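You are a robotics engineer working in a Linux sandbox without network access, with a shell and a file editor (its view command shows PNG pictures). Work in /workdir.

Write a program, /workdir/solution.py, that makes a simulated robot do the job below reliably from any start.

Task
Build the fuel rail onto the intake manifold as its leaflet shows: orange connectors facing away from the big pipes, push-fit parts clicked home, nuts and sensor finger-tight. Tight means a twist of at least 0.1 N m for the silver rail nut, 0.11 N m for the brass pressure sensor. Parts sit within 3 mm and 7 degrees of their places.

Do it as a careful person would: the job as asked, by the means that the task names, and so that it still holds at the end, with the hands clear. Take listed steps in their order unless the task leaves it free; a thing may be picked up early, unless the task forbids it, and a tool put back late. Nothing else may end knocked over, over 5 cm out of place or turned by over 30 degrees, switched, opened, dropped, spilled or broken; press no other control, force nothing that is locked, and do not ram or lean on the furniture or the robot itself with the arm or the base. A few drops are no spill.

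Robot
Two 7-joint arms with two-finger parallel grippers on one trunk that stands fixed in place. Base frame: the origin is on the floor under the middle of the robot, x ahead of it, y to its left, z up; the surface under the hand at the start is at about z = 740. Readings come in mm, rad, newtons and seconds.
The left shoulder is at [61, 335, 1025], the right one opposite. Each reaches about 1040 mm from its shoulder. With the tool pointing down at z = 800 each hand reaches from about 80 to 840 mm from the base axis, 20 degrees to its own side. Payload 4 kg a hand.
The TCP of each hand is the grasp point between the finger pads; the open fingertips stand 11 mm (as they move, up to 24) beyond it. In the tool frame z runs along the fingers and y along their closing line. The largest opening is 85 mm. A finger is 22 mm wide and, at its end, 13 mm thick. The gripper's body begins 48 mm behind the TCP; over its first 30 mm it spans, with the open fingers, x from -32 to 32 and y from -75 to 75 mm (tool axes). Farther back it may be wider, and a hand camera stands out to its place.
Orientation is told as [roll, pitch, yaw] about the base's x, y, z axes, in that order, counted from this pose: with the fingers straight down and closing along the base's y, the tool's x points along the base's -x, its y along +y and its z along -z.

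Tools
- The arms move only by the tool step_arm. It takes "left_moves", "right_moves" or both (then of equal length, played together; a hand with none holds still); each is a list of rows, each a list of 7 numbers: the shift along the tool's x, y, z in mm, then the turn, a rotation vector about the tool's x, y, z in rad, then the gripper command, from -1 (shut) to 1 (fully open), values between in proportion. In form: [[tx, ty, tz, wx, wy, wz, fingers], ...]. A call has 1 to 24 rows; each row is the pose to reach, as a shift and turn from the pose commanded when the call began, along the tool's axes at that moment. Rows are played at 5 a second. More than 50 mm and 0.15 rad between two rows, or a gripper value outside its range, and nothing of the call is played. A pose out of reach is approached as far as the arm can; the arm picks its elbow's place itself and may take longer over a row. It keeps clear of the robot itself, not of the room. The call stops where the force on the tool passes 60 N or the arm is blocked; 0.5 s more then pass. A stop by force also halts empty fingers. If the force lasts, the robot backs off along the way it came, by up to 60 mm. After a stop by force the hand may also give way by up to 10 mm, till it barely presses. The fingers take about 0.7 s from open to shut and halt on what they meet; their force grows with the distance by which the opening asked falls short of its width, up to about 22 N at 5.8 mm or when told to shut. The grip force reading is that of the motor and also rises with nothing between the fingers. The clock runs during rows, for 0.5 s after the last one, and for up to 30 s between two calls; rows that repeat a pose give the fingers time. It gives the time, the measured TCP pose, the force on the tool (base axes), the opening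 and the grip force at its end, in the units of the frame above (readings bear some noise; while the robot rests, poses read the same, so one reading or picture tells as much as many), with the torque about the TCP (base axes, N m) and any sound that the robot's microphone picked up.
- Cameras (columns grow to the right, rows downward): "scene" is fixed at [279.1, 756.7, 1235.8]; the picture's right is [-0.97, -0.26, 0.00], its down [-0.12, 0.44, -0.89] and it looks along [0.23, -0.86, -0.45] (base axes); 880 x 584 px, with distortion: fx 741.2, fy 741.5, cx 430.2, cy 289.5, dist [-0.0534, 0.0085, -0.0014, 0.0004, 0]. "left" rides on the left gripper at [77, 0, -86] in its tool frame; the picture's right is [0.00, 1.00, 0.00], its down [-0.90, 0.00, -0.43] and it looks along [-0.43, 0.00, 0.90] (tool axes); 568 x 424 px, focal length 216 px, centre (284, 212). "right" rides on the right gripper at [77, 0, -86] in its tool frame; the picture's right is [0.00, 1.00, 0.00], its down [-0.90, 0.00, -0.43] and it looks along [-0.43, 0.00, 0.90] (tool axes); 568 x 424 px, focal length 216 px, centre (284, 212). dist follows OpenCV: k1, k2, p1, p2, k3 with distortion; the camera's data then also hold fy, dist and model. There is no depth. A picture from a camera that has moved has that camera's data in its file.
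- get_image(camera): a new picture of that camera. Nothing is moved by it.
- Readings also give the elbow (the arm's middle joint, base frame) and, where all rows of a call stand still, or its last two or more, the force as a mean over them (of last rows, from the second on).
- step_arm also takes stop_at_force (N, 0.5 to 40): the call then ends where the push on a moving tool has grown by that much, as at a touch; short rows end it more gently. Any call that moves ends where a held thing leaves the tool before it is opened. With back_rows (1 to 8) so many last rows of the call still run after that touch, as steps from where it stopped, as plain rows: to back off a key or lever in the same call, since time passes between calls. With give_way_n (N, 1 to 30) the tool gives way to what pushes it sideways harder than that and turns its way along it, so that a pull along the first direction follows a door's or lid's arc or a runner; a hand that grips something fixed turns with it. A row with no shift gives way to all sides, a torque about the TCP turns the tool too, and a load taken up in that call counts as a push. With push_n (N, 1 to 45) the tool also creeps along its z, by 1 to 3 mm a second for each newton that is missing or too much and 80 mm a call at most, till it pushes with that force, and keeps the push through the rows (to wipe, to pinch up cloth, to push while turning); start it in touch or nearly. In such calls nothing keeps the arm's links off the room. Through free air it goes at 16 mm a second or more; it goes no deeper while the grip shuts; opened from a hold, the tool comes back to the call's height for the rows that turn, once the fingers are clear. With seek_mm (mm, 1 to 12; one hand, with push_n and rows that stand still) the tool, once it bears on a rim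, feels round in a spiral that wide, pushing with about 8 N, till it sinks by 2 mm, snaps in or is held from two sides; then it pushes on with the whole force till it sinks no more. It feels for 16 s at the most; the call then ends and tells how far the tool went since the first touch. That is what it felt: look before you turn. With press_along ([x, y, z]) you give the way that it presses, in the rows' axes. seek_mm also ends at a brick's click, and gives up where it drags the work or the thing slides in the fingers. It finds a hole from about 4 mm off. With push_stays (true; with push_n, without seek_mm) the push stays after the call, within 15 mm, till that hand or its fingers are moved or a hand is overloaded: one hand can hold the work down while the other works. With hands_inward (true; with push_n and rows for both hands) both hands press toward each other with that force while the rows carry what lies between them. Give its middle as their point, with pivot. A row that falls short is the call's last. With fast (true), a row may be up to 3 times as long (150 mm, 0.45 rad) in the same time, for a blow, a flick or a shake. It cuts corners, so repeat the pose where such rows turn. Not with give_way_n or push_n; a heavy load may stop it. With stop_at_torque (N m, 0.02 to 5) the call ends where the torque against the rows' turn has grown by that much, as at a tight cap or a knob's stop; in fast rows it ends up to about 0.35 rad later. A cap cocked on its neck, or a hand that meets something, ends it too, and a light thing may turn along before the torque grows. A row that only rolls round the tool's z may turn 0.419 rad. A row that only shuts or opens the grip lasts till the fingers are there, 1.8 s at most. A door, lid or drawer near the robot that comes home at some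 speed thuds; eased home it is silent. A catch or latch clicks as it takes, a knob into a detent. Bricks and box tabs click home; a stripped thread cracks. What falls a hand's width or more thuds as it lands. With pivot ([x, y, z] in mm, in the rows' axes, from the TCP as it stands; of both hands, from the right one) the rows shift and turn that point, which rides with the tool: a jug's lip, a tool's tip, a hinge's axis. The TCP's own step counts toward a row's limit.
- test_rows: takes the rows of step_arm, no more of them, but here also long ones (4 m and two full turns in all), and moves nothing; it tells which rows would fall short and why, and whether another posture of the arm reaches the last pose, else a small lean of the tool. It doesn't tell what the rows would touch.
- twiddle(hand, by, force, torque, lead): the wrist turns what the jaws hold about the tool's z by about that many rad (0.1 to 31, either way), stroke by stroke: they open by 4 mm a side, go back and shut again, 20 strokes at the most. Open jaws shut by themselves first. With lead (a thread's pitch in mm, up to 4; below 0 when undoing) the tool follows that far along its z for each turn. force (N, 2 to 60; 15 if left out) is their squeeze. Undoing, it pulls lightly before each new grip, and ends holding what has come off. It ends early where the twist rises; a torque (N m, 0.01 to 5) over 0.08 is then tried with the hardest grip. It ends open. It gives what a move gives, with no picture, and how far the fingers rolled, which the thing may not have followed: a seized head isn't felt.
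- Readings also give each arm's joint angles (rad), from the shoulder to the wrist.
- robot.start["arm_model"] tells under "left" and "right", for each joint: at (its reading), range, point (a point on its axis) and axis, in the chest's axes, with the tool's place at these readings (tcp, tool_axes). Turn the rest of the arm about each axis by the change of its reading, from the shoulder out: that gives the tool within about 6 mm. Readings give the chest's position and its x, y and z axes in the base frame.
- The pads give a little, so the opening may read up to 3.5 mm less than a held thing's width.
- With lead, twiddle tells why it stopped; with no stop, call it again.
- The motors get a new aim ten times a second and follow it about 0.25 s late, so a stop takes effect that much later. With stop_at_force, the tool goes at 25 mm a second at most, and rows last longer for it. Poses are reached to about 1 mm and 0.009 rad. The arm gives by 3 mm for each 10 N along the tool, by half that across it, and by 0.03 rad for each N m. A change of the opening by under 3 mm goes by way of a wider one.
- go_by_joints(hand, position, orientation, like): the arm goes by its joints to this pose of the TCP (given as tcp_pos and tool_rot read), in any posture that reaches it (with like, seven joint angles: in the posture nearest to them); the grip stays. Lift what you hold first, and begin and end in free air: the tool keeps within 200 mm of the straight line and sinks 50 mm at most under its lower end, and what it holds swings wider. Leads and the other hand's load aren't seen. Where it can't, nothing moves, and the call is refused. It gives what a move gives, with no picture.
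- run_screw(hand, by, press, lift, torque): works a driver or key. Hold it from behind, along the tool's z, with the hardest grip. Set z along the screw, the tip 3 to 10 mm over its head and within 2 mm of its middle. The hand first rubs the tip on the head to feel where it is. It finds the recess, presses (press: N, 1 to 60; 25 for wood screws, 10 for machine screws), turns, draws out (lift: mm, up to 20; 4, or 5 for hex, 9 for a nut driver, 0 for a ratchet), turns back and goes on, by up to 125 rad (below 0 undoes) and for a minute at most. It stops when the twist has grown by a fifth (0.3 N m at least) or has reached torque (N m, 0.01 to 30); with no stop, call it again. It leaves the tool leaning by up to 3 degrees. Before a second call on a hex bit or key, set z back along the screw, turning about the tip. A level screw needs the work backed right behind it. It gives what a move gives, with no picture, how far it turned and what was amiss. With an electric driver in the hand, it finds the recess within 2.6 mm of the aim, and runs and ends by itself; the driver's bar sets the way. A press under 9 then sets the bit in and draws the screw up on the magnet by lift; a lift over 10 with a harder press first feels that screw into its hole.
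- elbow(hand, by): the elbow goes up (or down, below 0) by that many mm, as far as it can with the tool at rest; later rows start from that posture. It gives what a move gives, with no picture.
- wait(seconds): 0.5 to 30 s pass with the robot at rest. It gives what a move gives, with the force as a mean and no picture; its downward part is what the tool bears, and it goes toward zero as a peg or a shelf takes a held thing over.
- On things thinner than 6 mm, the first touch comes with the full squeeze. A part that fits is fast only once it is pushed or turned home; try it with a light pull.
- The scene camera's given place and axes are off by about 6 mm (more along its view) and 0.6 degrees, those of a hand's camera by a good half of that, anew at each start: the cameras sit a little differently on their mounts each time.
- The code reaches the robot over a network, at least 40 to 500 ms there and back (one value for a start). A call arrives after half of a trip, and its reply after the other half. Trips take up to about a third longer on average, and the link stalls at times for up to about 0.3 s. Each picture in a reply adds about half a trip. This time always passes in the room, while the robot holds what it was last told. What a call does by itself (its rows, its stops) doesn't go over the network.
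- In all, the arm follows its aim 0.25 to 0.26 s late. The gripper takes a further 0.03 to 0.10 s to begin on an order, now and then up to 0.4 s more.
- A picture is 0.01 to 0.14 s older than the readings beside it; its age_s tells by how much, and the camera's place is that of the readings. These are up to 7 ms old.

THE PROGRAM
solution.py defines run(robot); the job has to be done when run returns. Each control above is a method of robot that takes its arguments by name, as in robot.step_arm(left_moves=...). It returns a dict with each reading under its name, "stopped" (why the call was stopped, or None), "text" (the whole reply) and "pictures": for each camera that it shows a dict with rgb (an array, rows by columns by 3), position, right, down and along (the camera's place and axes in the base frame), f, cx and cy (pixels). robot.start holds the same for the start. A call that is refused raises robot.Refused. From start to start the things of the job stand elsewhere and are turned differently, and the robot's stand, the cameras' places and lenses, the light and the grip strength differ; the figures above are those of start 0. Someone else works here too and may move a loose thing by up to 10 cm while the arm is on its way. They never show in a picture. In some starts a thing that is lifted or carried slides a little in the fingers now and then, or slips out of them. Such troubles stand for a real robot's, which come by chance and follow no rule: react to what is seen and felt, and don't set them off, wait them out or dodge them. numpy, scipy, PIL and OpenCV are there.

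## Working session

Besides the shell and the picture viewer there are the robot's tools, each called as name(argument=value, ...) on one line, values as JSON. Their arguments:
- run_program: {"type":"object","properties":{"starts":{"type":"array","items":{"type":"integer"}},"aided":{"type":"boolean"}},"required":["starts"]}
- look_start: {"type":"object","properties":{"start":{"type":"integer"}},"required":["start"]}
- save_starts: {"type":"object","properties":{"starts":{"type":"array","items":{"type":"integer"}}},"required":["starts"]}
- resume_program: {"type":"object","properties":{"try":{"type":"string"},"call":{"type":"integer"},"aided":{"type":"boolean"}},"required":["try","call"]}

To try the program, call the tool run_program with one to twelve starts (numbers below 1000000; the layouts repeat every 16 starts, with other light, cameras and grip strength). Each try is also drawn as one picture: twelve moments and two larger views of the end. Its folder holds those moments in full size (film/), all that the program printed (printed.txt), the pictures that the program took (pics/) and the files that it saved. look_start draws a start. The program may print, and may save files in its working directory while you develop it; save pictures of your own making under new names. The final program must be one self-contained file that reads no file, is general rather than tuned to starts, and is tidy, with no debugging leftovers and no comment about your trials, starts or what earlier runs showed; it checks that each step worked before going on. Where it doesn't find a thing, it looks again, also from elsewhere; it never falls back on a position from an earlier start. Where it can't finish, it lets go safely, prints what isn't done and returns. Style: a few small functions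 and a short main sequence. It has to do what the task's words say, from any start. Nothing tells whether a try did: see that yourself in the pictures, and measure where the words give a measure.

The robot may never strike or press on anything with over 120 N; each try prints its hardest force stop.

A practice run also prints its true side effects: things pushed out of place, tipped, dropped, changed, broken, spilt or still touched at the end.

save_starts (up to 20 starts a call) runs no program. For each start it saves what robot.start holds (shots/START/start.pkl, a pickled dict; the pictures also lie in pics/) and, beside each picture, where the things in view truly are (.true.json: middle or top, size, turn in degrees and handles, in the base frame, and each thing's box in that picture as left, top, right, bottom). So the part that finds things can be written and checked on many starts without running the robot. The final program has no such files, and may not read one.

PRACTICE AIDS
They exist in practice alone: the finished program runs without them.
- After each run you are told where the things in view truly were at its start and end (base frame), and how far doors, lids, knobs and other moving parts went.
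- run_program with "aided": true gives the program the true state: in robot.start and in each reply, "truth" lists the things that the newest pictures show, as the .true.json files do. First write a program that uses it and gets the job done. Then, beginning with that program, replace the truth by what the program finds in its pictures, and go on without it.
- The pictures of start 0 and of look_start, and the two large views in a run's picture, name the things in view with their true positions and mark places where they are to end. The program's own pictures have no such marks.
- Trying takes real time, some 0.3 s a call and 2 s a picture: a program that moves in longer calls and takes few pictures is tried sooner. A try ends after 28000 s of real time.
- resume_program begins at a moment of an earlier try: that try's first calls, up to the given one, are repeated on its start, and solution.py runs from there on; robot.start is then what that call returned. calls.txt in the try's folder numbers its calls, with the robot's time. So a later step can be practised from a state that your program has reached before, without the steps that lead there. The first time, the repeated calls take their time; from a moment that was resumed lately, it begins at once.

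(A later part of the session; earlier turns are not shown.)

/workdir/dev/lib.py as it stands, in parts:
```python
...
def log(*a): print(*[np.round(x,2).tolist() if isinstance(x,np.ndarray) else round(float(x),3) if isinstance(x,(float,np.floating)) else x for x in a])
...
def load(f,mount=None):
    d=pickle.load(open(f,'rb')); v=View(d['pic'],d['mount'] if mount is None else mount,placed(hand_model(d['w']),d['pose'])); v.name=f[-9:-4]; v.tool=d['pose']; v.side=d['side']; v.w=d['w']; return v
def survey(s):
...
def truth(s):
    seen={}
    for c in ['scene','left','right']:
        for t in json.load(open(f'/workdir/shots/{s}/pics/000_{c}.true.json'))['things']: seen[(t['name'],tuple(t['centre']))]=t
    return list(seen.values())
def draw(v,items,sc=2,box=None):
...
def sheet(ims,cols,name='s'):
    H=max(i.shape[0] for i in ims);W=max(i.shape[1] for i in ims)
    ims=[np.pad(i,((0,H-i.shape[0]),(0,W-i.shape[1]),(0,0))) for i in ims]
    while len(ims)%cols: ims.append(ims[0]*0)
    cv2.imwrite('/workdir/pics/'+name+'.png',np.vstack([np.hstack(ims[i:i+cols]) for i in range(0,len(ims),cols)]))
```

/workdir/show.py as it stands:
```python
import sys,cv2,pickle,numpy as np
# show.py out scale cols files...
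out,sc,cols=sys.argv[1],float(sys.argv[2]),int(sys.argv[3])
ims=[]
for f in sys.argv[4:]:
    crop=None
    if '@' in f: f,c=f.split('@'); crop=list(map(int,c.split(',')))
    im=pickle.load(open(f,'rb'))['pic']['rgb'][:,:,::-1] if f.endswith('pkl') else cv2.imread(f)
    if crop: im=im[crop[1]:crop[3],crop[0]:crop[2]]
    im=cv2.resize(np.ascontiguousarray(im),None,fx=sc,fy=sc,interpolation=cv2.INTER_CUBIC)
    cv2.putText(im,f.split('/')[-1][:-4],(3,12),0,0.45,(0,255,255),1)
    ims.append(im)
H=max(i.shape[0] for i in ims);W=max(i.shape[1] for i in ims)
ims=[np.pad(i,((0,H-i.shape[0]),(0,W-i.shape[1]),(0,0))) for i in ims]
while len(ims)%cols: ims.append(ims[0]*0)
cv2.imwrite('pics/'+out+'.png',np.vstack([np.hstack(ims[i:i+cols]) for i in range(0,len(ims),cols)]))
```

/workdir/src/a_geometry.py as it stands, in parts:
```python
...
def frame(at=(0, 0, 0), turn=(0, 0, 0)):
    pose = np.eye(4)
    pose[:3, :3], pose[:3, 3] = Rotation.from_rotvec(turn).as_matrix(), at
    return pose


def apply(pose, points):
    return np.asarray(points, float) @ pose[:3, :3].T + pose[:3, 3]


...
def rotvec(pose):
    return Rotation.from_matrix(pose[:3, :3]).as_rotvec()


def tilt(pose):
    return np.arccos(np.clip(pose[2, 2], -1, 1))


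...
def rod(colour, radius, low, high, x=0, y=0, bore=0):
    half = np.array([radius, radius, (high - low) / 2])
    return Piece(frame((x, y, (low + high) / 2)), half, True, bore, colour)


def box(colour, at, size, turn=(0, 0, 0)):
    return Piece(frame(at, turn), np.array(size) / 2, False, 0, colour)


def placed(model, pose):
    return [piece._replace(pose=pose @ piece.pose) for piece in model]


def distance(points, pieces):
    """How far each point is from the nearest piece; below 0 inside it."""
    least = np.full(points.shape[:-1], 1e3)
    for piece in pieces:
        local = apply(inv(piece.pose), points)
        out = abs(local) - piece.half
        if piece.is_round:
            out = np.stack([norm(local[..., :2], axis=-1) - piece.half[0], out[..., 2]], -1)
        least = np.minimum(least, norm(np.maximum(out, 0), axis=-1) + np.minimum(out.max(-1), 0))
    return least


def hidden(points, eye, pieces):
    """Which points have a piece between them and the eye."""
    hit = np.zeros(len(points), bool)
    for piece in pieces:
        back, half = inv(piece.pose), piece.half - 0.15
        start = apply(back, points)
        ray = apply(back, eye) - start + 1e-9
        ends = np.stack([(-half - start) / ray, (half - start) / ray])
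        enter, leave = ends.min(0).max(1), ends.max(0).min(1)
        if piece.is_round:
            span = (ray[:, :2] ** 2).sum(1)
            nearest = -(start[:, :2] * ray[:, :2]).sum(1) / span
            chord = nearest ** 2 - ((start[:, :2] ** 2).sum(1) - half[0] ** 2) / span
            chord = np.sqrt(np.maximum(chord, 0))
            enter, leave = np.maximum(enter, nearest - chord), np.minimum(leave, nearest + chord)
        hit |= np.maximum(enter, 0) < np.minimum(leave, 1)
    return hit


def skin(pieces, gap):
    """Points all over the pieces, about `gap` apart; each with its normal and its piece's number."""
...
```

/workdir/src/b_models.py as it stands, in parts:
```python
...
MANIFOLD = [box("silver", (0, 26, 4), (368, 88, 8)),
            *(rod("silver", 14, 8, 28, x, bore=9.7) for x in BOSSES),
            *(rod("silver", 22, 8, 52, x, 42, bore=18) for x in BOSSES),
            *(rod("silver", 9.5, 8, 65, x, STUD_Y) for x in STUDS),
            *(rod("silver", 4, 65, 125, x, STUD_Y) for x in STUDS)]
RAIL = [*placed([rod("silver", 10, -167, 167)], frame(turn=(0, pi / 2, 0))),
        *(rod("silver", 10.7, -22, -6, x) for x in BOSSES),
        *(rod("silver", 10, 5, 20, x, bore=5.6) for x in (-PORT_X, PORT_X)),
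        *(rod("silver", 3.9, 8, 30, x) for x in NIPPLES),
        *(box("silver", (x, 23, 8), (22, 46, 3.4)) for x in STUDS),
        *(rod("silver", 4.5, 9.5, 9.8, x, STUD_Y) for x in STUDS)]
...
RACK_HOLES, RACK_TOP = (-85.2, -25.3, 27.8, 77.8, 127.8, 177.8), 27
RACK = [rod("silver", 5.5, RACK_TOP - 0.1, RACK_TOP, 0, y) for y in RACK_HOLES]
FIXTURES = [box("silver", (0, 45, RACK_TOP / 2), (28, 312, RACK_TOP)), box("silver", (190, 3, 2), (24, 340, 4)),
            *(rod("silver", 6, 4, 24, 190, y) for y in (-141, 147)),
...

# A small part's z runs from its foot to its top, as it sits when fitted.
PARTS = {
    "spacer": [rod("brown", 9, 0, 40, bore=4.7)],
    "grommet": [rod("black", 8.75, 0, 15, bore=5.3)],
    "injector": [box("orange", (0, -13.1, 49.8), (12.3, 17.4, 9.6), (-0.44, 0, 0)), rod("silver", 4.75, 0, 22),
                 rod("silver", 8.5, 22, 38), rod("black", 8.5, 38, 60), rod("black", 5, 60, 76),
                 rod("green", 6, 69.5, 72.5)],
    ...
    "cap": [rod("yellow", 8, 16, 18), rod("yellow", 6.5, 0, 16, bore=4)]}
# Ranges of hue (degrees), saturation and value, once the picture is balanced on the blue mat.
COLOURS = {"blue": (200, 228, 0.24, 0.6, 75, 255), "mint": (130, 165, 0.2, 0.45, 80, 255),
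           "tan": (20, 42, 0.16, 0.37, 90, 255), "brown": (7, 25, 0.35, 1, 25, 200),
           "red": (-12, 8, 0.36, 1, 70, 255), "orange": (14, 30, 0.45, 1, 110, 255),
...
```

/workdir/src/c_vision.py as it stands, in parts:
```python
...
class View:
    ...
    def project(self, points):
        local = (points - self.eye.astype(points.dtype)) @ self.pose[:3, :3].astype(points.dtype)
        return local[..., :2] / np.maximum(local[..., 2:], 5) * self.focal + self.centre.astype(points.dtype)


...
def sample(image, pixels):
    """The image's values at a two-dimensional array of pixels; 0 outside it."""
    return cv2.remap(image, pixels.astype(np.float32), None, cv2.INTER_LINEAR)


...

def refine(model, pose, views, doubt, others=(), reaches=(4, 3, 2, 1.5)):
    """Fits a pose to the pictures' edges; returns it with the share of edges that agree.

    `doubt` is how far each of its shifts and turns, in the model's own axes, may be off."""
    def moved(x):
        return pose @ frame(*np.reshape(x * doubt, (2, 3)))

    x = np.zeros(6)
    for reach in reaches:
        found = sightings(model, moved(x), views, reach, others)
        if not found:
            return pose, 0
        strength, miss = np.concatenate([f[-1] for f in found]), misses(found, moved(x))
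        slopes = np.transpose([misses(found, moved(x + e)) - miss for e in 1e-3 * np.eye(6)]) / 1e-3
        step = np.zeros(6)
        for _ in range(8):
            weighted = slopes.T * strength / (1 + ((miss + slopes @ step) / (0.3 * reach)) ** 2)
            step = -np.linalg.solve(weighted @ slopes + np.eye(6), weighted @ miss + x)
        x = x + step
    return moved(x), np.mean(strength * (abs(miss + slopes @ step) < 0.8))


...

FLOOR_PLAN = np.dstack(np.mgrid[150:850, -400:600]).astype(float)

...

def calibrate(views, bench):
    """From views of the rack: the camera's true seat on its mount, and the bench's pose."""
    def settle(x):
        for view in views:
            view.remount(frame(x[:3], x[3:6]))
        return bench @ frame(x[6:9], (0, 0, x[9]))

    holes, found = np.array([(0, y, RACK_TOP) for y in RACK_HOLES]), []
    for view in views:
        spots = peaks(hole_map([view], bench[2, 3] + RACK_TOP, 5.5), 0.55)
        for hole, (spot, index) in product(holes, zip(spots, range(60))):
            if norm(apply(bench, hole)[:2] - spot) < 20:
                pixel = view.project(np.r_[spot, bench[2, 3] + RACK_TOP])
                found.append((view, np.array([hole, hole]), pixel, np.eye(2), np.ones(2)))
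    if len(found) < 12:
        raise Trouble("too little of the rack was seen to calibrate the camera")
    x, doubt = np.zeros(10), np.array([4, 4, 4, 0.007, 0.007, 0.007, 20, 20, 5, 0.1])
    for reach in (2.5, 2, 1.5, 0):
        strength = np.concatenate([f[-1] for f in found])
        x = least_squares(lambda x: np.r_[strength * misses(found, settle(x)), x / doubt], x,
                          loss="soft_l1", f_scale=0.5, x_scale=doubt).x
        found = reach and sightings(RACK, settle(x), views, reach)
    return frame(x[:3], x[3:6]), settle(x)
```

View /workdir/pics/s.png

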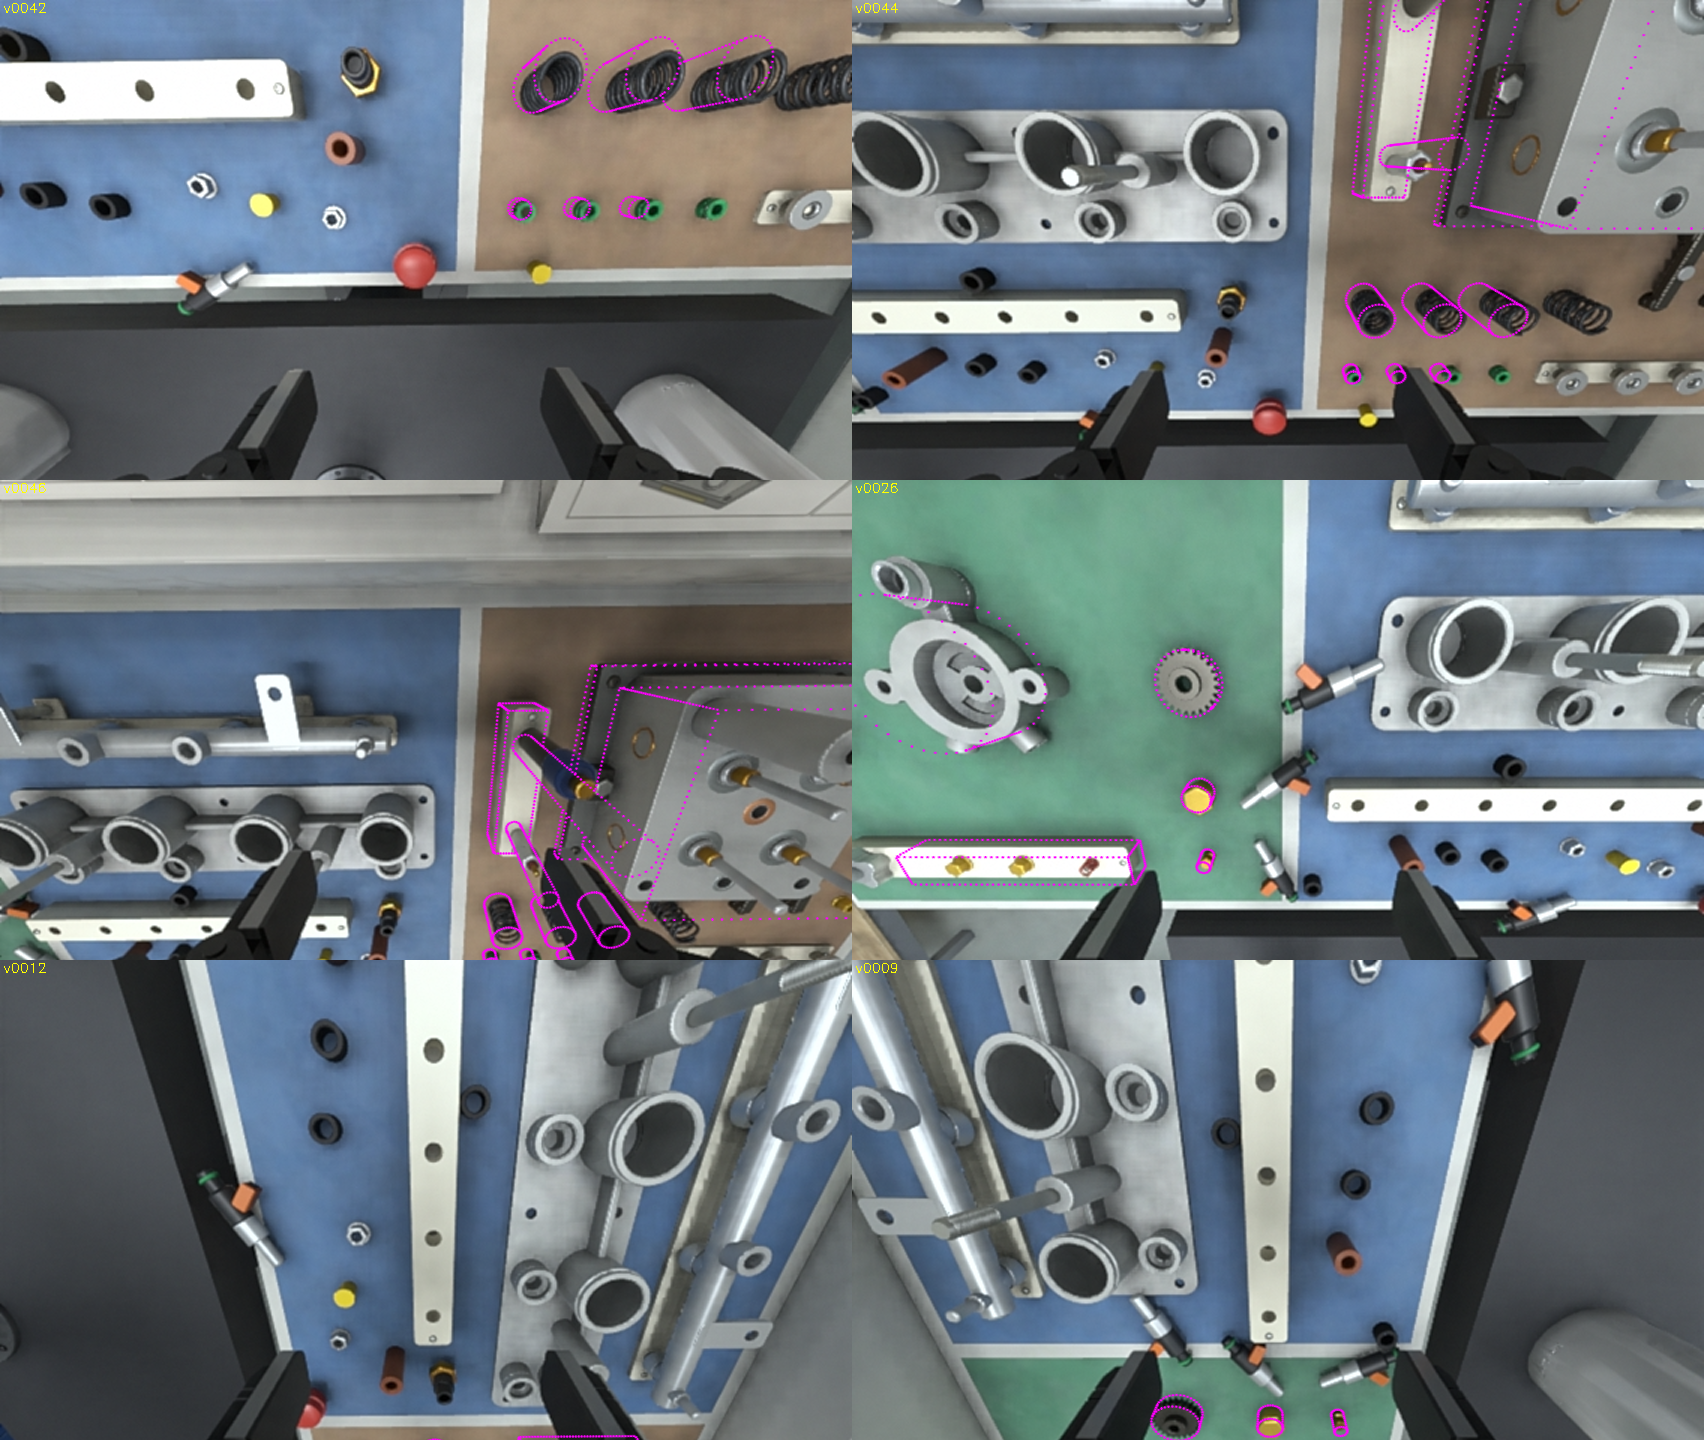

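```bash
cd /workdir && cat > dev/t10.py <<'E'
exec(open('/workdir/dev/lib.py').read())
vs,bench=survey(12)
def ray(v,u): d=v.pose[:3,:3]@np.r_[((np.array(u)+.5)/1.5-.5-v.centre)/v.focal,1]; return apply(inv(bench),v.eye),d/norm(d)
def tri(*o):
    A=0;b=0
    for v,u in o: e,d=ray(v,u); M=np.eye(3)-np.outer(d,d); A=A+M; b=b+M@e
    return np.linalg.solve(A,b).round()
def onz(v,u,z): e,d=ray(v,u); return (e+d*(z-e[2])/d[2]).round()
def ony(v,u,y): e,d=ray(v,u); return (e+d*(y-e[1])/d[1]).round()
a,b,c,g=vs[17],vs[18],vs[19],vs[10]
print('head top front',tri((b,(1538-852,229)),(c,(622,421))))
print('head top back',[onz(c,(692,205),z) for z in(80,90,100)])
print('plate',onz(b,(1447-852,226),6),onz(c,(600,186),6))
print('head foot',onz(b,(1474-852,207),6),onz(c,(625,200),6))
print('tool1 top',tri((b,(1424-852,165)),(c,(537,393))),'tool2',[ony(c,(590,311),y) for y in(-260,-265,-270)])
print('holder',tri((b,(1390-852,191)),(c,(518,371))),onz(b,(1367-852,200),30),onz(b,(1408-852,200),30),onz(c,(515,228),30),onz(c,(551,228),30),'tool2 foot',onz(c,(527,263),30),'tool1 foot',onz(c,(519,352),30))
print('clamp',tri((b,(1510-852,89)),(c,(603,309))))
print('springs',tri((a,(561,74)),(b,(1377-852,321))),tri((a,(661,72)),(b,(1446-852,321))),tri((a,(759,71)),(b,(1517-852,321))))
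print('seals',tri((a,(526,210)),(b,(1355-852,376))),tri((a,(589,210)),(b,(1403-852,376))),tri((a,(652,209)),(b,(1452-852,376))))
print('valve tip',[ony(c,(840,333),y) for y in (-375,-385,-395)],'guide',tri((b,(1668-852,141)),(c,(742,295)))  )
print('pump',onz(g,(1068-852,203),5),onz(g,(1040-852,265),10),onz(g,(885-852,100),50))
E
python3 dev/t10.py;  python3 show.py s 2 2 shots/12/pics/000_scene.png@230,30,630,330 shots/13/pics/000_scene.png@230,30,630,330
```

```text
head top front [  78. -337.   78.]
head top back [array([ 231., -334.,   80.]), array([ 233., -326.,   90.]), array([ 234., -318.,  100.])]
plate [  66. -323.    6.] [ 237. -319.    6.]
head foot [  80. -341.    6.] [ 227. -340.    6.]
tool1 top [ 110. -265.   84.] tool2 [array([ 195., -260.,  136.]), array([ 191., -265.,  128.]), array([ 187., -270.,  119.])]
holder [  94. -266.   35.] [  88. -252.   30.] [  88. -280.   30.] [ 211. -254.   30.] [ 211. -279.   30.] tool2 foot [ 186. -265.   30.] tool1 foot [ 110. -268.   30.]
clamp [ 150. -327.   34.]
springs [   2. -267.   43.] [   2. -320.   44.] [   2. -374.   44.]
seals [ -74. -266.    9.] [ -74. -312.    9.] [ -74. -359.   10.]
valve tip [array([ 183., -375.,  135.]), array([ 179., -385.,  129.]), array([ 175., -395.,  122.])] guide [ 127. -520.  -47.]
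pump [ 89. 395.   5.] [ 44. 426.  10.] [146. 450.  50.]
```

View /workdir/pics/s.png

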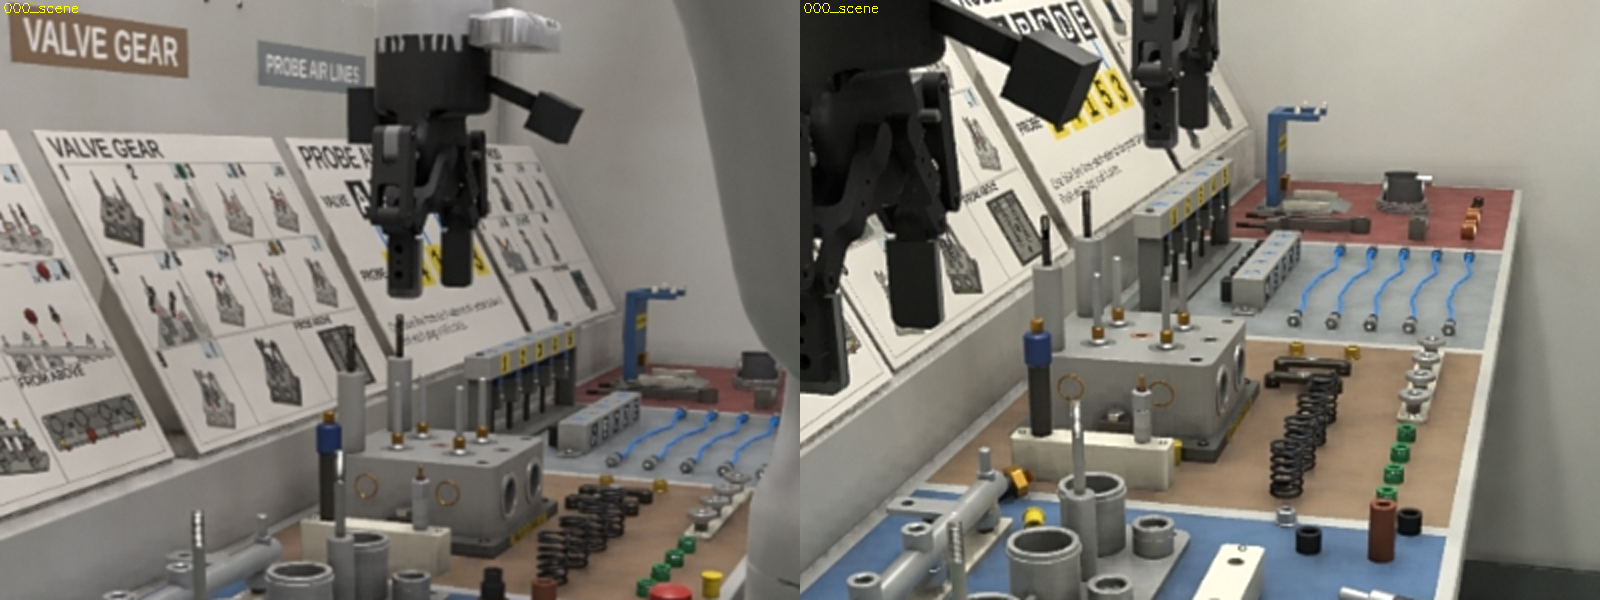

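```bash
cd /workdir && python3 - <<'E'
s=open('src/b_models.py').read()
a=s.index('FIXTURES ='); b=s.index('# A small part')
s=s[:a]+'''# Rack, rail stand, ledge and leaflets; then the kit of the stations to the left and to the right.
FIXTURES = [block(-14, 14, -111, 201, RACK_TOP), block(178, 202, -167, 173, 4),
            *(rod("", 6, 4, 24, 190, y) for y in (-141, 147)), *(rod("", 4, 4, 40, 210, y) for y in (-93, 99)),
            *(block(202, 218, y - 10, y + 10, 4) for y in (-93, 99)),
            block(285, 400, -700, 700, 81), box("", (420, 0, 220), (100, 1400, 400), (0, 0.4, 0)),
            rod("", 23, 0, 14, 89, 305), rod("", 13, 0, 17, 0, 308), rod("", 6, 0, 20, -66, 308),
            block(-80, -49, 368, 600, 45), rod("", 55, 0, 55, 100, 450),
            block(88, 211, -280, -252, 35), rod("", 7, 35, 85, 110, -266), rod("", 10, 35, 132, 187, -266),
            block(66, 237, -520, -318, 10), block(78, 230, -500, -337, 79), block(137, 163, -337, -316, 36),
            block(100, 235, -480, -370, 210), *(rod("", 14, 0, 44, 2, y) for y in (-267, -320, -374)),
            *(rod("", 7, 0, 12, -74, y) for y in (-266, -312, -359))]

'''+s[b:]
s=s.replace('''# Ranges of hue''','''# The slants at which a part comes to rest on a flat top, and the heights of its first piece.
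RESTS = {"spacer": (0, pi / 2), "grommet": (0, pi / 2), "injector": (0, pi / 2), "nut": (0, pi, 1.7),
         "damper": (0, pi, 1.4), "sensor": (0, pi, 1.75), "cap": (0, pi, 1.5)}
HEIGHTS = {"spacer": [25], "grommet": [10], "injector": [11, 53], "nut": [8], "damper": [20], "sensor": [16], "cap": [12]}
# Ranges of hue''')
s=s.replace('''"blue": (200, 228, 0.24, 0.6, 75, 255), "mint": (130, 165, 0.2, 0.45, 80, 255),
           "tan": (20, 42, 0.16, 0.37, 90, 255), "brown"''','''"brown"''')
open('src/b_models.py','w').write(s)
s=open('src/a_geometry.py').read()
s=s.replace('''def placed(model, pose):''','''def block(x0, x1, y0, y1, top):
    return box("", ((x0 + x1) / 2, (y0 + y1) / 2, top / 2), (x1 - x0, y1 - y0, top))


def placed(model, pose):''')
s=s.replace('''def hidden(points, eye, pieces):''','''def near(points, pieces, reach):
    """The pieces within reach of any of the points."""
    return [piece for piece in pieces if distance(np.asarray(points), [piece]).min() < reach]


def hidden(points, eye, pieces):''')
s=s.replace("local = apply(inv(piece.pose), points)\n","local = (points - piece.pose[:3, 3]) @ piece.pose[:3, :3]\n")
open('src/a_geometry.py','w').write(s)
s=open('src/c_vision.py').read()
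s=s.replace('''def refine(model, pose, views, doubt, others=(), reaches=(4, 3, 2, 1.5)):
    """Fits a pose to the pictures' edges; returns it with the share of edges that agree.

    `doubt` is how far each of its shifts and turns, in the model's own axes, may be off."""
    def moved(x):
        return pose @ frame(*np.reshape(x * doubt, (2, 3)))

    x = np.zeros(6)
''','''def refine(model, pose, views, doubt, about=None, others=(), reaches=(4, 3, 2, 1.5)):
    """Fits a pose to the pictures' edges; returns it with the share of edges that agree.

    `doubt` is how far it may be off, in shifts along and turns round the axes of the pose `about`."""
    def moved(x):
        return about @ frame(*np.reshape(x * doubt, (2, 3))) @ inv(about) @ pose

    x, about = np.zeros(6), pose if about is None else about
''')
a=s.index('FLOOR_PLAN ='); b=s.index('def calibrate')
s=s[:a]+'''def floor_plan(bench, height):
    """A grid of points over the work top, 1 mm apart, at this height."""
    x, y = np.mgrid[-170:300, -400:400]
    return np.float32(np.dstack([x, y, np.full(x.shape, height)]) + bench[:3, 3])


def hole_map(views, plan, radius):
    """How much each point of the plan looks like a dark hole in a bright face."""
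    total = count = 0
    for view in views:
        pixels = view.project(plan)
        light, seen = np.log(sample(view.toned.mean(2), pixels) + 10), sample(view.clear, pixels)
        for angle in np.arange(12) * pi / 6:
            outer, inner = (cv2.warpAffine(light, np.c_[np.eye(2), r * np.array([np.cos(angle), np.sin(angle)])],
                                           light.shape[::-1]) for r in (radius + 2, radius - 2))
            total = total + np.clip((outer - inner) / 0.15, -1, 1) * seen / 12
        count = count + seen
    return cv2.GaussianBlur(total / np.maximum(count, 1).astype(np.float32), (0, 0), 1)


def peaks(heat, plan, least):
    """The points of the plan where the heat peaks, hottest first."""
    tops = (heat == cv2.dilate(heat, np.ones((9, 9)))) & (heat > least)
    return plan[tops][np.argsort(-heat[tops])].astype(float)


def find_by_holes(groups, views, bench, height, slack=3):
    """The level pose that best explains groups of holes, each (height, radius, places); and its score."""
    plan, yaws = floor_plan(bench, height), np.arange(-pi, pi, 0.008)
    heats = [hole_map(views, floor_plan(bench, height + top), radius) for top, radius, _ in groups]
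    turns = Rotation.from_euler("z", yaws[:, None]).as_matrix()[:, :2, :2]
    origins = np.vstack([peaks(heat, plan, 0.3)[:40, None, :2] - turns @ place
                         for heat, (_, _, places) in zip(heats, groups) for place in places])
    if not len(origins):
        return bench, 0
    score = np.mean([sample(cv2.dilate(heat, np.ones((slack, slack))) + 0.1 * heat,
                            (origins + turns @ place - plan[0, 0, :2])[..., ::-1])
                     for heat, (_, _, places) in zip(heats, groups) for place in places], 0)
    best = np.unravel_index(score.argmax(), score.shape)
    return frame((*origins[best], plan[0, 0, 2]), (0, 0, yaws[best[1]])), score[best]


'''+s[b:]
s=s.replace('''        spots = peaks(hole_map([view], bench[2, 3] + RACK_TOP, 5.5), 0.55)
        for hole, (spot, index) in product(holes, zip(spots, range(60))):
            if norm(apply(bench, hole)[:2] - spot) < 20:
                pixel = view.project(np.r_[spot, bench[2, 3] + RACK_TOP])
                found.append((view, np.array([hole, hole]), pixel, np.eye(2), np.ones(2)))
''','''        for hole, spot in product(holes, peaks(hole_map([view], plan, 5.5), plan, 0.55)):
            if norm(apply(bench, hole) - spot) < 20:
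                found.append((view, np.array([hole, hole]), view.project(spot), np.eye(2), np.ones(2)))
''')
s=s.replace("    holes, found = np.array([(0, y, RACK_TOP) for y in RACK_HOLES]), []\n","    holes, plan, found = np.array([(0, y, RACK_TOP) for y in RACK_HOLES]), floor_plan(bench, RACK_TOP), []\n")
open('src/c_vision.py','w').write(s)
E
cat > src/d_parts.py <<'E'
# ---------------------------------------------------------------- finding the small parts

DICE = np.random.default_rng(0)
DIRECTIONS = Rotation.random(200, DICE).apply([0, 0, 1])


class Likeness:
    """Tells how well the colours in pictures fit a kind of part at given poses."""

    def __init__(self, kind):
        model = PARTS[kind]
        self.body = skin(model, 3)[:, :3]
        self.middle = np.array([0, 0, self.body[:, 2].max() / 2])
        points = DICE.permutation(skin(model, 1.5))[:200]
        on, around = points[:, :3], points[:, :3] + 2.2 * points[:, 3:6]
        self.points = np.float32(np.vstack([on, around]) - self.middle)
        colours = np.array([model[int(number)].colour for number in points[:, 6]])
        self.masks = {name: np.tile(colours == name, 2) for name in set(colours)}
        rarity = np.array([np.mean(colours == name) ** -0.6 for name in colours])
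        grown = [piece._replace(half=piece.half + 1.4) for piece in model]
        shown = np.array([rarity * ~hidden(on + 0.1 * points[:, 3:6], 1e4 * way, model) for way in DIRECTIONS])
        beside = np.array([rarity * ~hidden(around - 200 * way, 1e4 * way, grown) for way in DIRECTIONS])
        self.weights = np.float32(np.c_[shown / shown.sum(1)[:, None], -0.7 * beside / beside.sum(1)[:, None].clip(1)])

    def __call__(self, turns, centres, views):
        points, total = self.points @ np.float32(turns).transpose(0, 2, 1) + np.float32(centres)[:, None], 0
        for view in views:
            pixels = view.project(points)
            weights = self.weights[(np.einsum("nij,ni->nj", turns, view.eye - centres) @ DIRECTIONS.T).argmax(1)]
            total += sum((sample(view.colours[name], pixels[:, mask]) * weights[:, mask]).sum(1)
                         for name, mask in self.masks.items())
        return total / (255 * len(views))


likeness = cache(Likeness)


def middle(kind, pose):
    return apply(pose, likeness(kind).middle)


def search(kind, slant, leeway, spot, views, level):
    """The pose near the spot, resting on the bench at about this slant, whose colours fit best."""
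    like, long = likeness(kind), kind == "injector"

    def posed(x):
        turns = Rotation.from_euler("ZYZ", x[:, 2:]).as_matrix()
        return turns, np.c_[x[:, :2], level - (turns[:, 2] @ (like.body - like.middle).T).min(1)]

    spread = np.array([3, 3, 9 * bool(slant % pi or leeway), leeway, 9 * long])
    x = DICE.normal([*spot[:2], 0, slant, 0], spread, (int(40 * 3 ** np.count_nonzero(spread[2:])), 5))
    if long:
        x[:, 4] = x[:, 4] if slant < 1 else DICE.choice([0, pi], len(x)) + DICE.normal(0, 0.2 + leeway, len(x))
    x[:, :2] -= posed(x)[0][:, :2] @ (PARTS[kind][0].pose[:3, 3] - like.middle)
    for size in (1, 0.7, 0.5, 0.3):
        x = np.repeat(x[np.argsort(-like(*posed(x), views))[:8]], 16, 0)
        x += DICE.normal(0, size * np.minimum(spread, [2, 2, 0.2, 0.2, 0.2]), x.shape)
    scores = like(*posed(x), views)
    turn, centre = (each[scores.argmax()] for each in posed(x))
    return frame(centre, Rotation.from_matrix(turn).as_rotvec()) @ frame(-like.middle), scores.max()


def polish(kind, pose, views, others, doubt, axes=np.eye(4)):
    """Refines a part's pose; returns it with how well both its edges and its colours fit."""
    about = frame(middle(kind, pose), rotvec(axes))
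    pose, agreement = refine(PARTS[kind], pose, views, np.array(doubt), about, others, (2.5, 1.5, 1.5))
    return pose, agreement * likeness(kind)(pose[None, :3, :3], middle(kind, pose)[None], views)[0].clip(0) ** 0.5


def locate(kind, spot, views, others, level):
    """The best pose for a part of this kind at the spot, and its fit."""
    ring = np.array([(0, 0, 0), (7, 0, 0), (-7, 0, 0), (0, 7, 0), (0, -7, 0)])
    views = [view for view in views if sample(view.clear, view.project(spot + 2 * ring)[None]).all()]
    views = sorted(views, key=lambda view: norm(view.eye - spot))[:7]
    others = near([spot + share * (view.eye - spot) for view in views for share in (0, 0.2, 0.4)], others, 50)
    views = [view for view in views if hidden(spot + ring, view.eye, others).sum() < 2][:4]
    best = frame(spot), 0
    for slant, leeway in [*product(RESTS[kind], [0]), *product((0.7, 1.57, 2.4), [0.35])] if views else []:
        pose, colour = search(kind, slant, leeway, spot, views, level)
        if colour > 0.35 and not (leeway and best[1] > 0.75):
            turn = 0.15 if leeway or kind == "injector" else 0.02
            pose, fit = polish(kind, pose, views, others, (2, 2, 1 if turn > 0.1 else 0.4, turn, turn, 0.15))
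            best = max(best, (pose, fit - 0.2 * leeway), key=lambda found: found[1])
    return best


def anchors(kind, views, bench):
    """Spots where the colour of the part's first piece shows as a patch of about its size."""
    piece, found = PARTS[kind][0], []
    for height in HEIGHTS[kind]:
        plan, total, count = floor_plan(bench, height), 0, 1e-20
        for view in views:
            pixels = view.project(plan)
            weight = sample(view.clear, pixels) * (((plan - np.float32(view.eye))[..., :2] ** 2).sum(2) + 1e4) ** -2
            total, count = total + sample(view.colours[piece.colour], pixels) * weight / 255, count + weight
        inner, outer = (cv2.GaussianBlur(total / count, (0, 0), k * piece.half[0]) for k in (0.7, 1.6))
        heat = inner - 0.8 * outer + (hole_map(views, floor_plan(bench, 11), 4) - 0.1 if kind == "nut" else 0)
        found += list(peaks(heat, plan, 0.08))
    return found
E
cat > dev/t7.py <<'E'
exec(open('/workdir/dev/lib.py').read())
BIG=pickle.load(open('/workdir/dev/big.pkl','rb'))
NAME={'injector grommet':'grommet','rail spacer':'spacer','brass pressure sensor':'sensor','red pulse damper':'damper','fuel injector':'injector','silver rail nut':'nut','yellow dust cap':'cap'}
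N=dict(injector=4,damper=1,sensor=1,spacer=2,cap=2,grommet=4,nut=2)
for s in map(int,sys.argv[1:]):
    vs,bench=survey(s); m,r=BIG[s]; z=bench[2,3]; sv=vs[6:12]+vs[17:]
    big=placed(MANIFOLD,m)+placed(RAIL,r)+placed(FIXTURES,bench); known=[]; ALL=[]; t0=time.time(); print('START',s)
    for kind in N:
        A=[a for a in anchors(kind,sv,bench) if a[0]-bench[0,3]>(-165 if kind=='injector' else -135)]
        T=[t for t in truth(s) if NAME.get(t['name'])==kind]; res=[]; n=0
        for a in A:
            if distance(a,big+known)<(1 if kind!='injector' else -6) or distance(a,sum([placed(PARTS[kind],p) for f,p in res if f>.5],[]))<4: continue
            p,f=locate(kind,a,vs,big+known,z); res.append((f,p)); n+=1
            if sum(f>.62 for f,p in res)>=N[kind] or n>12+N[kind]: break
        res.sort(key=lambda x:-x[0]); keep=[]
        for f,p in res:
            if all(norm(middle(kind,p)-middle(kind,q))>10 for _,q in keep): keep.append((f,p))
        o=''
        for k,(f,p) in enumerate(keep[:N[kind]+1]):
            pts=apply(p,likeness(kind).body); cen=apply(p,(likeness(kind).body.min(0)+likeness(kind).body.max(0))/2); t=min(T,key=lambda t:norm(t['centre']-cen)); e=cen-t['centre']
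            if k==N[kind]: o+=' || %.2f %s'%(f,apply(inv(bench),cen)[:2].round()) if f>0 else ''; break
            o+=' | %.2f t%.0f '%(f,np.degrees(tilt(p)))+('e%.1f,%.1f%s'%(norm(e[:2]),e[2],'' if abs(np.degrees(tilt(p))-t['tilt'])<6 else ' TILT %d'%t['tilt']) if norm(e)<12 else '?%s'%apply(inv(bench),cen)[:2].round())
            known+=placed(PARTS[kind],p); ALL.append((kind,p,f))
        print(' ',kind[:3],n,o)
    print('  %.0fs'%(time.time()-t0)); pickle.dump((bench,m,r,ALL),open('/workdir/dev/found%d.pkl'%s,'wb'))
E
python3 dev/t7.py 0 1 & python3 dev/t7.py 2 13 > /tmp/o2; wait; cat /tmp/o2
```

```text
START 0
  inj 15  | 0.64 t90 e0.8,0.4 | 0.62 t90 e0.5,0.3 | 0.59 t90 e1.1,0.0 | 0.54 t89 e0.5,-0.3 || 0.13 [-107.  190.]
  dam 2  | 0.54 t0 e0.9,-0.6
  sen 3  | 0.54 t1 e0.2,0.5
  spa 2  | 0.76 t0 e0.7,0.1 | 0.66 t1 e0.5,-0.3
  cap 2  | 0.76 t0 ?[25. 77.] | 0.71 t0 e0.6,-0.0
  gro 4  | 0.87 t0 e0.4,0.6 | 0.84 t1 e0.3,0.7 | 0.83 t0 e0.5,0.4 | 0.81 t1 e0.6,0.6
  nut 15  | 0.72 t0 e0.6,0.5 | 0.58 t180 ?[ 53. 234.] || 0.52 [  77. -218.]
  48s
START 1
  inj 16  | 0.60 t90 e1.6,-1.7 | 0.60 t89 e0.6,-0.4 | 0.59 t89 e0.1,-0.6 | 0.40 t3 e1.4,-3.4 || 0.15 [ 14. -21.]
  dam 1  | 0.45 t134 e0.4,-0.4
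  sen 1  | 0.52 t1 e0.4,0.2
  spa 8  | 0.58 t0 e1.2,-0.4 | 0.56 t1 e0.9,-0.4 || 0.22 [ 27. -39.]
  cap 2  | 0.62 t85 e1.2,-0.0 | 0.60 t0 ?[ -12. -151.]
  gro 4  | 0.83 t1 e0.6,-0.0 | 0.82 t1 e0.6,-0.0 | 0.73 t1 e0.5,0.0 | 0.71 t142 e0.8,-1.0 TILT 44
  nut 2  | 0.70 t0 ?[ -84. -198.] | 0.64 t0 e0.4,0.3
  46s
START 2
  inj 12  | 0.61 t90 e0.5,-0.2 | 0.55 t89 e0.4,-0.3 | 0.52 t89 e0.6,-0.5 | 0.52 t90 e0.6,-0.4 || 0.16 [ 75. 231.]
  dam 1  | 0.47 t2 e2.1,-1.0
  sen 2  | 0.11 t100 ?[  56. -251.] || 0.07 [24. -4.]
  spa 15  | 0.55 t1 e0.9,-0.2 | 0.30 t1 e4.5,-0.1 || 0.14 [ 65. 228.]
  cap 1  | 0.77 t0 ?[ 24. -13.]
  gro 17  | 0.76 t1 e0.6,0.3 | 0.75 t1 e0.6,0.3 | 0.74 t0 e0.2,0.1 | 0.60 t172 e0.9,1.5 TILT 0 || 0.40 [ -10. -164.]
  nut 12  | 0.84 t180 ?[ 36. 250.] | 0.72 t0 e0.0,0.1 || 0.33 [  72. -333.]
  59s
START 13
  inj 14  | 0.64 t89 e0.6,0.1 | 0.60 t89 e0.2,-0.7 | 0.57 t88 e0.6,0.5 | 0.19 t89 ?[-104.   35.] || 0.18 [-91. -58.]
  dam 1  | 0.56 t1 e0.9,-0.9
  sen 3  | 0.49 t102 e1.1,0.2 || 0.17 [  92. -320.]
  spa 15  | 0.64 t1 e0.3,-0.2 | 0.54 t1 e0.3,-0.1 || 0.33 [-101.  -58.]
  cap 2  | 0.64 t0 ?[  99. -311.] | 0.62 t86 e0.4,0.1
  gro 17  | 0.83 t0 e0.2,0.4 | 0.83 t1 e0.6,0.2 | 0.73 t1 e0.5,0.1 | 0.61 t1 e0.6,0.2 || 0.39 [195. -47.]
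  nut 15  | 0.74 t0 ?[-78. 159.] | 0.56 t180 ?[210.  95.] || 0.54 [  -9. -214.]
  60s
```

```bash
cd /workdir && cat > dev/t11.py <<'E'
exec(open('/workdir/dev/lib.py').read())
ims=[]
for a in sys.argv[1:]:
    s,kind,k=a.split(':'); s=int(s); vs,bench=survey(s); _,m,r,ALL=pickle.load(open('/workdir/dev/found%d.pkl'%s,'rb'))
    if ',' in k: c=apply(bench,np.array([*map(float,k.split(',')),10])); P=[]
    else: p=[p for n,p,f in ALL if n==kind][int(k)]; c=middle(kind,p); P=[placed(PARTS[kind],p)]
    V=sorted([v for v in vs if sample(v.clear,v.project(c[None,None]))[0,0]],key=lambda v:norm(v.eye-c))[:4]
    row=[draw(v,P if j else [],5 if kind!='injector' else 2.5,(c,28 if kind!='injector' else 56)) for v in V[:3] for j in (0,1)]
    ims+=row+[row[0]*0]*(6-len(row))
sheet(ims,6)
E
python3 dev/t11.py 0:damper:0 0:sensor:0 0:nut:0 0:nut:77,-218 2:sensor:-11,-165 13:injector:-130,35
```

```text
(no output)
```

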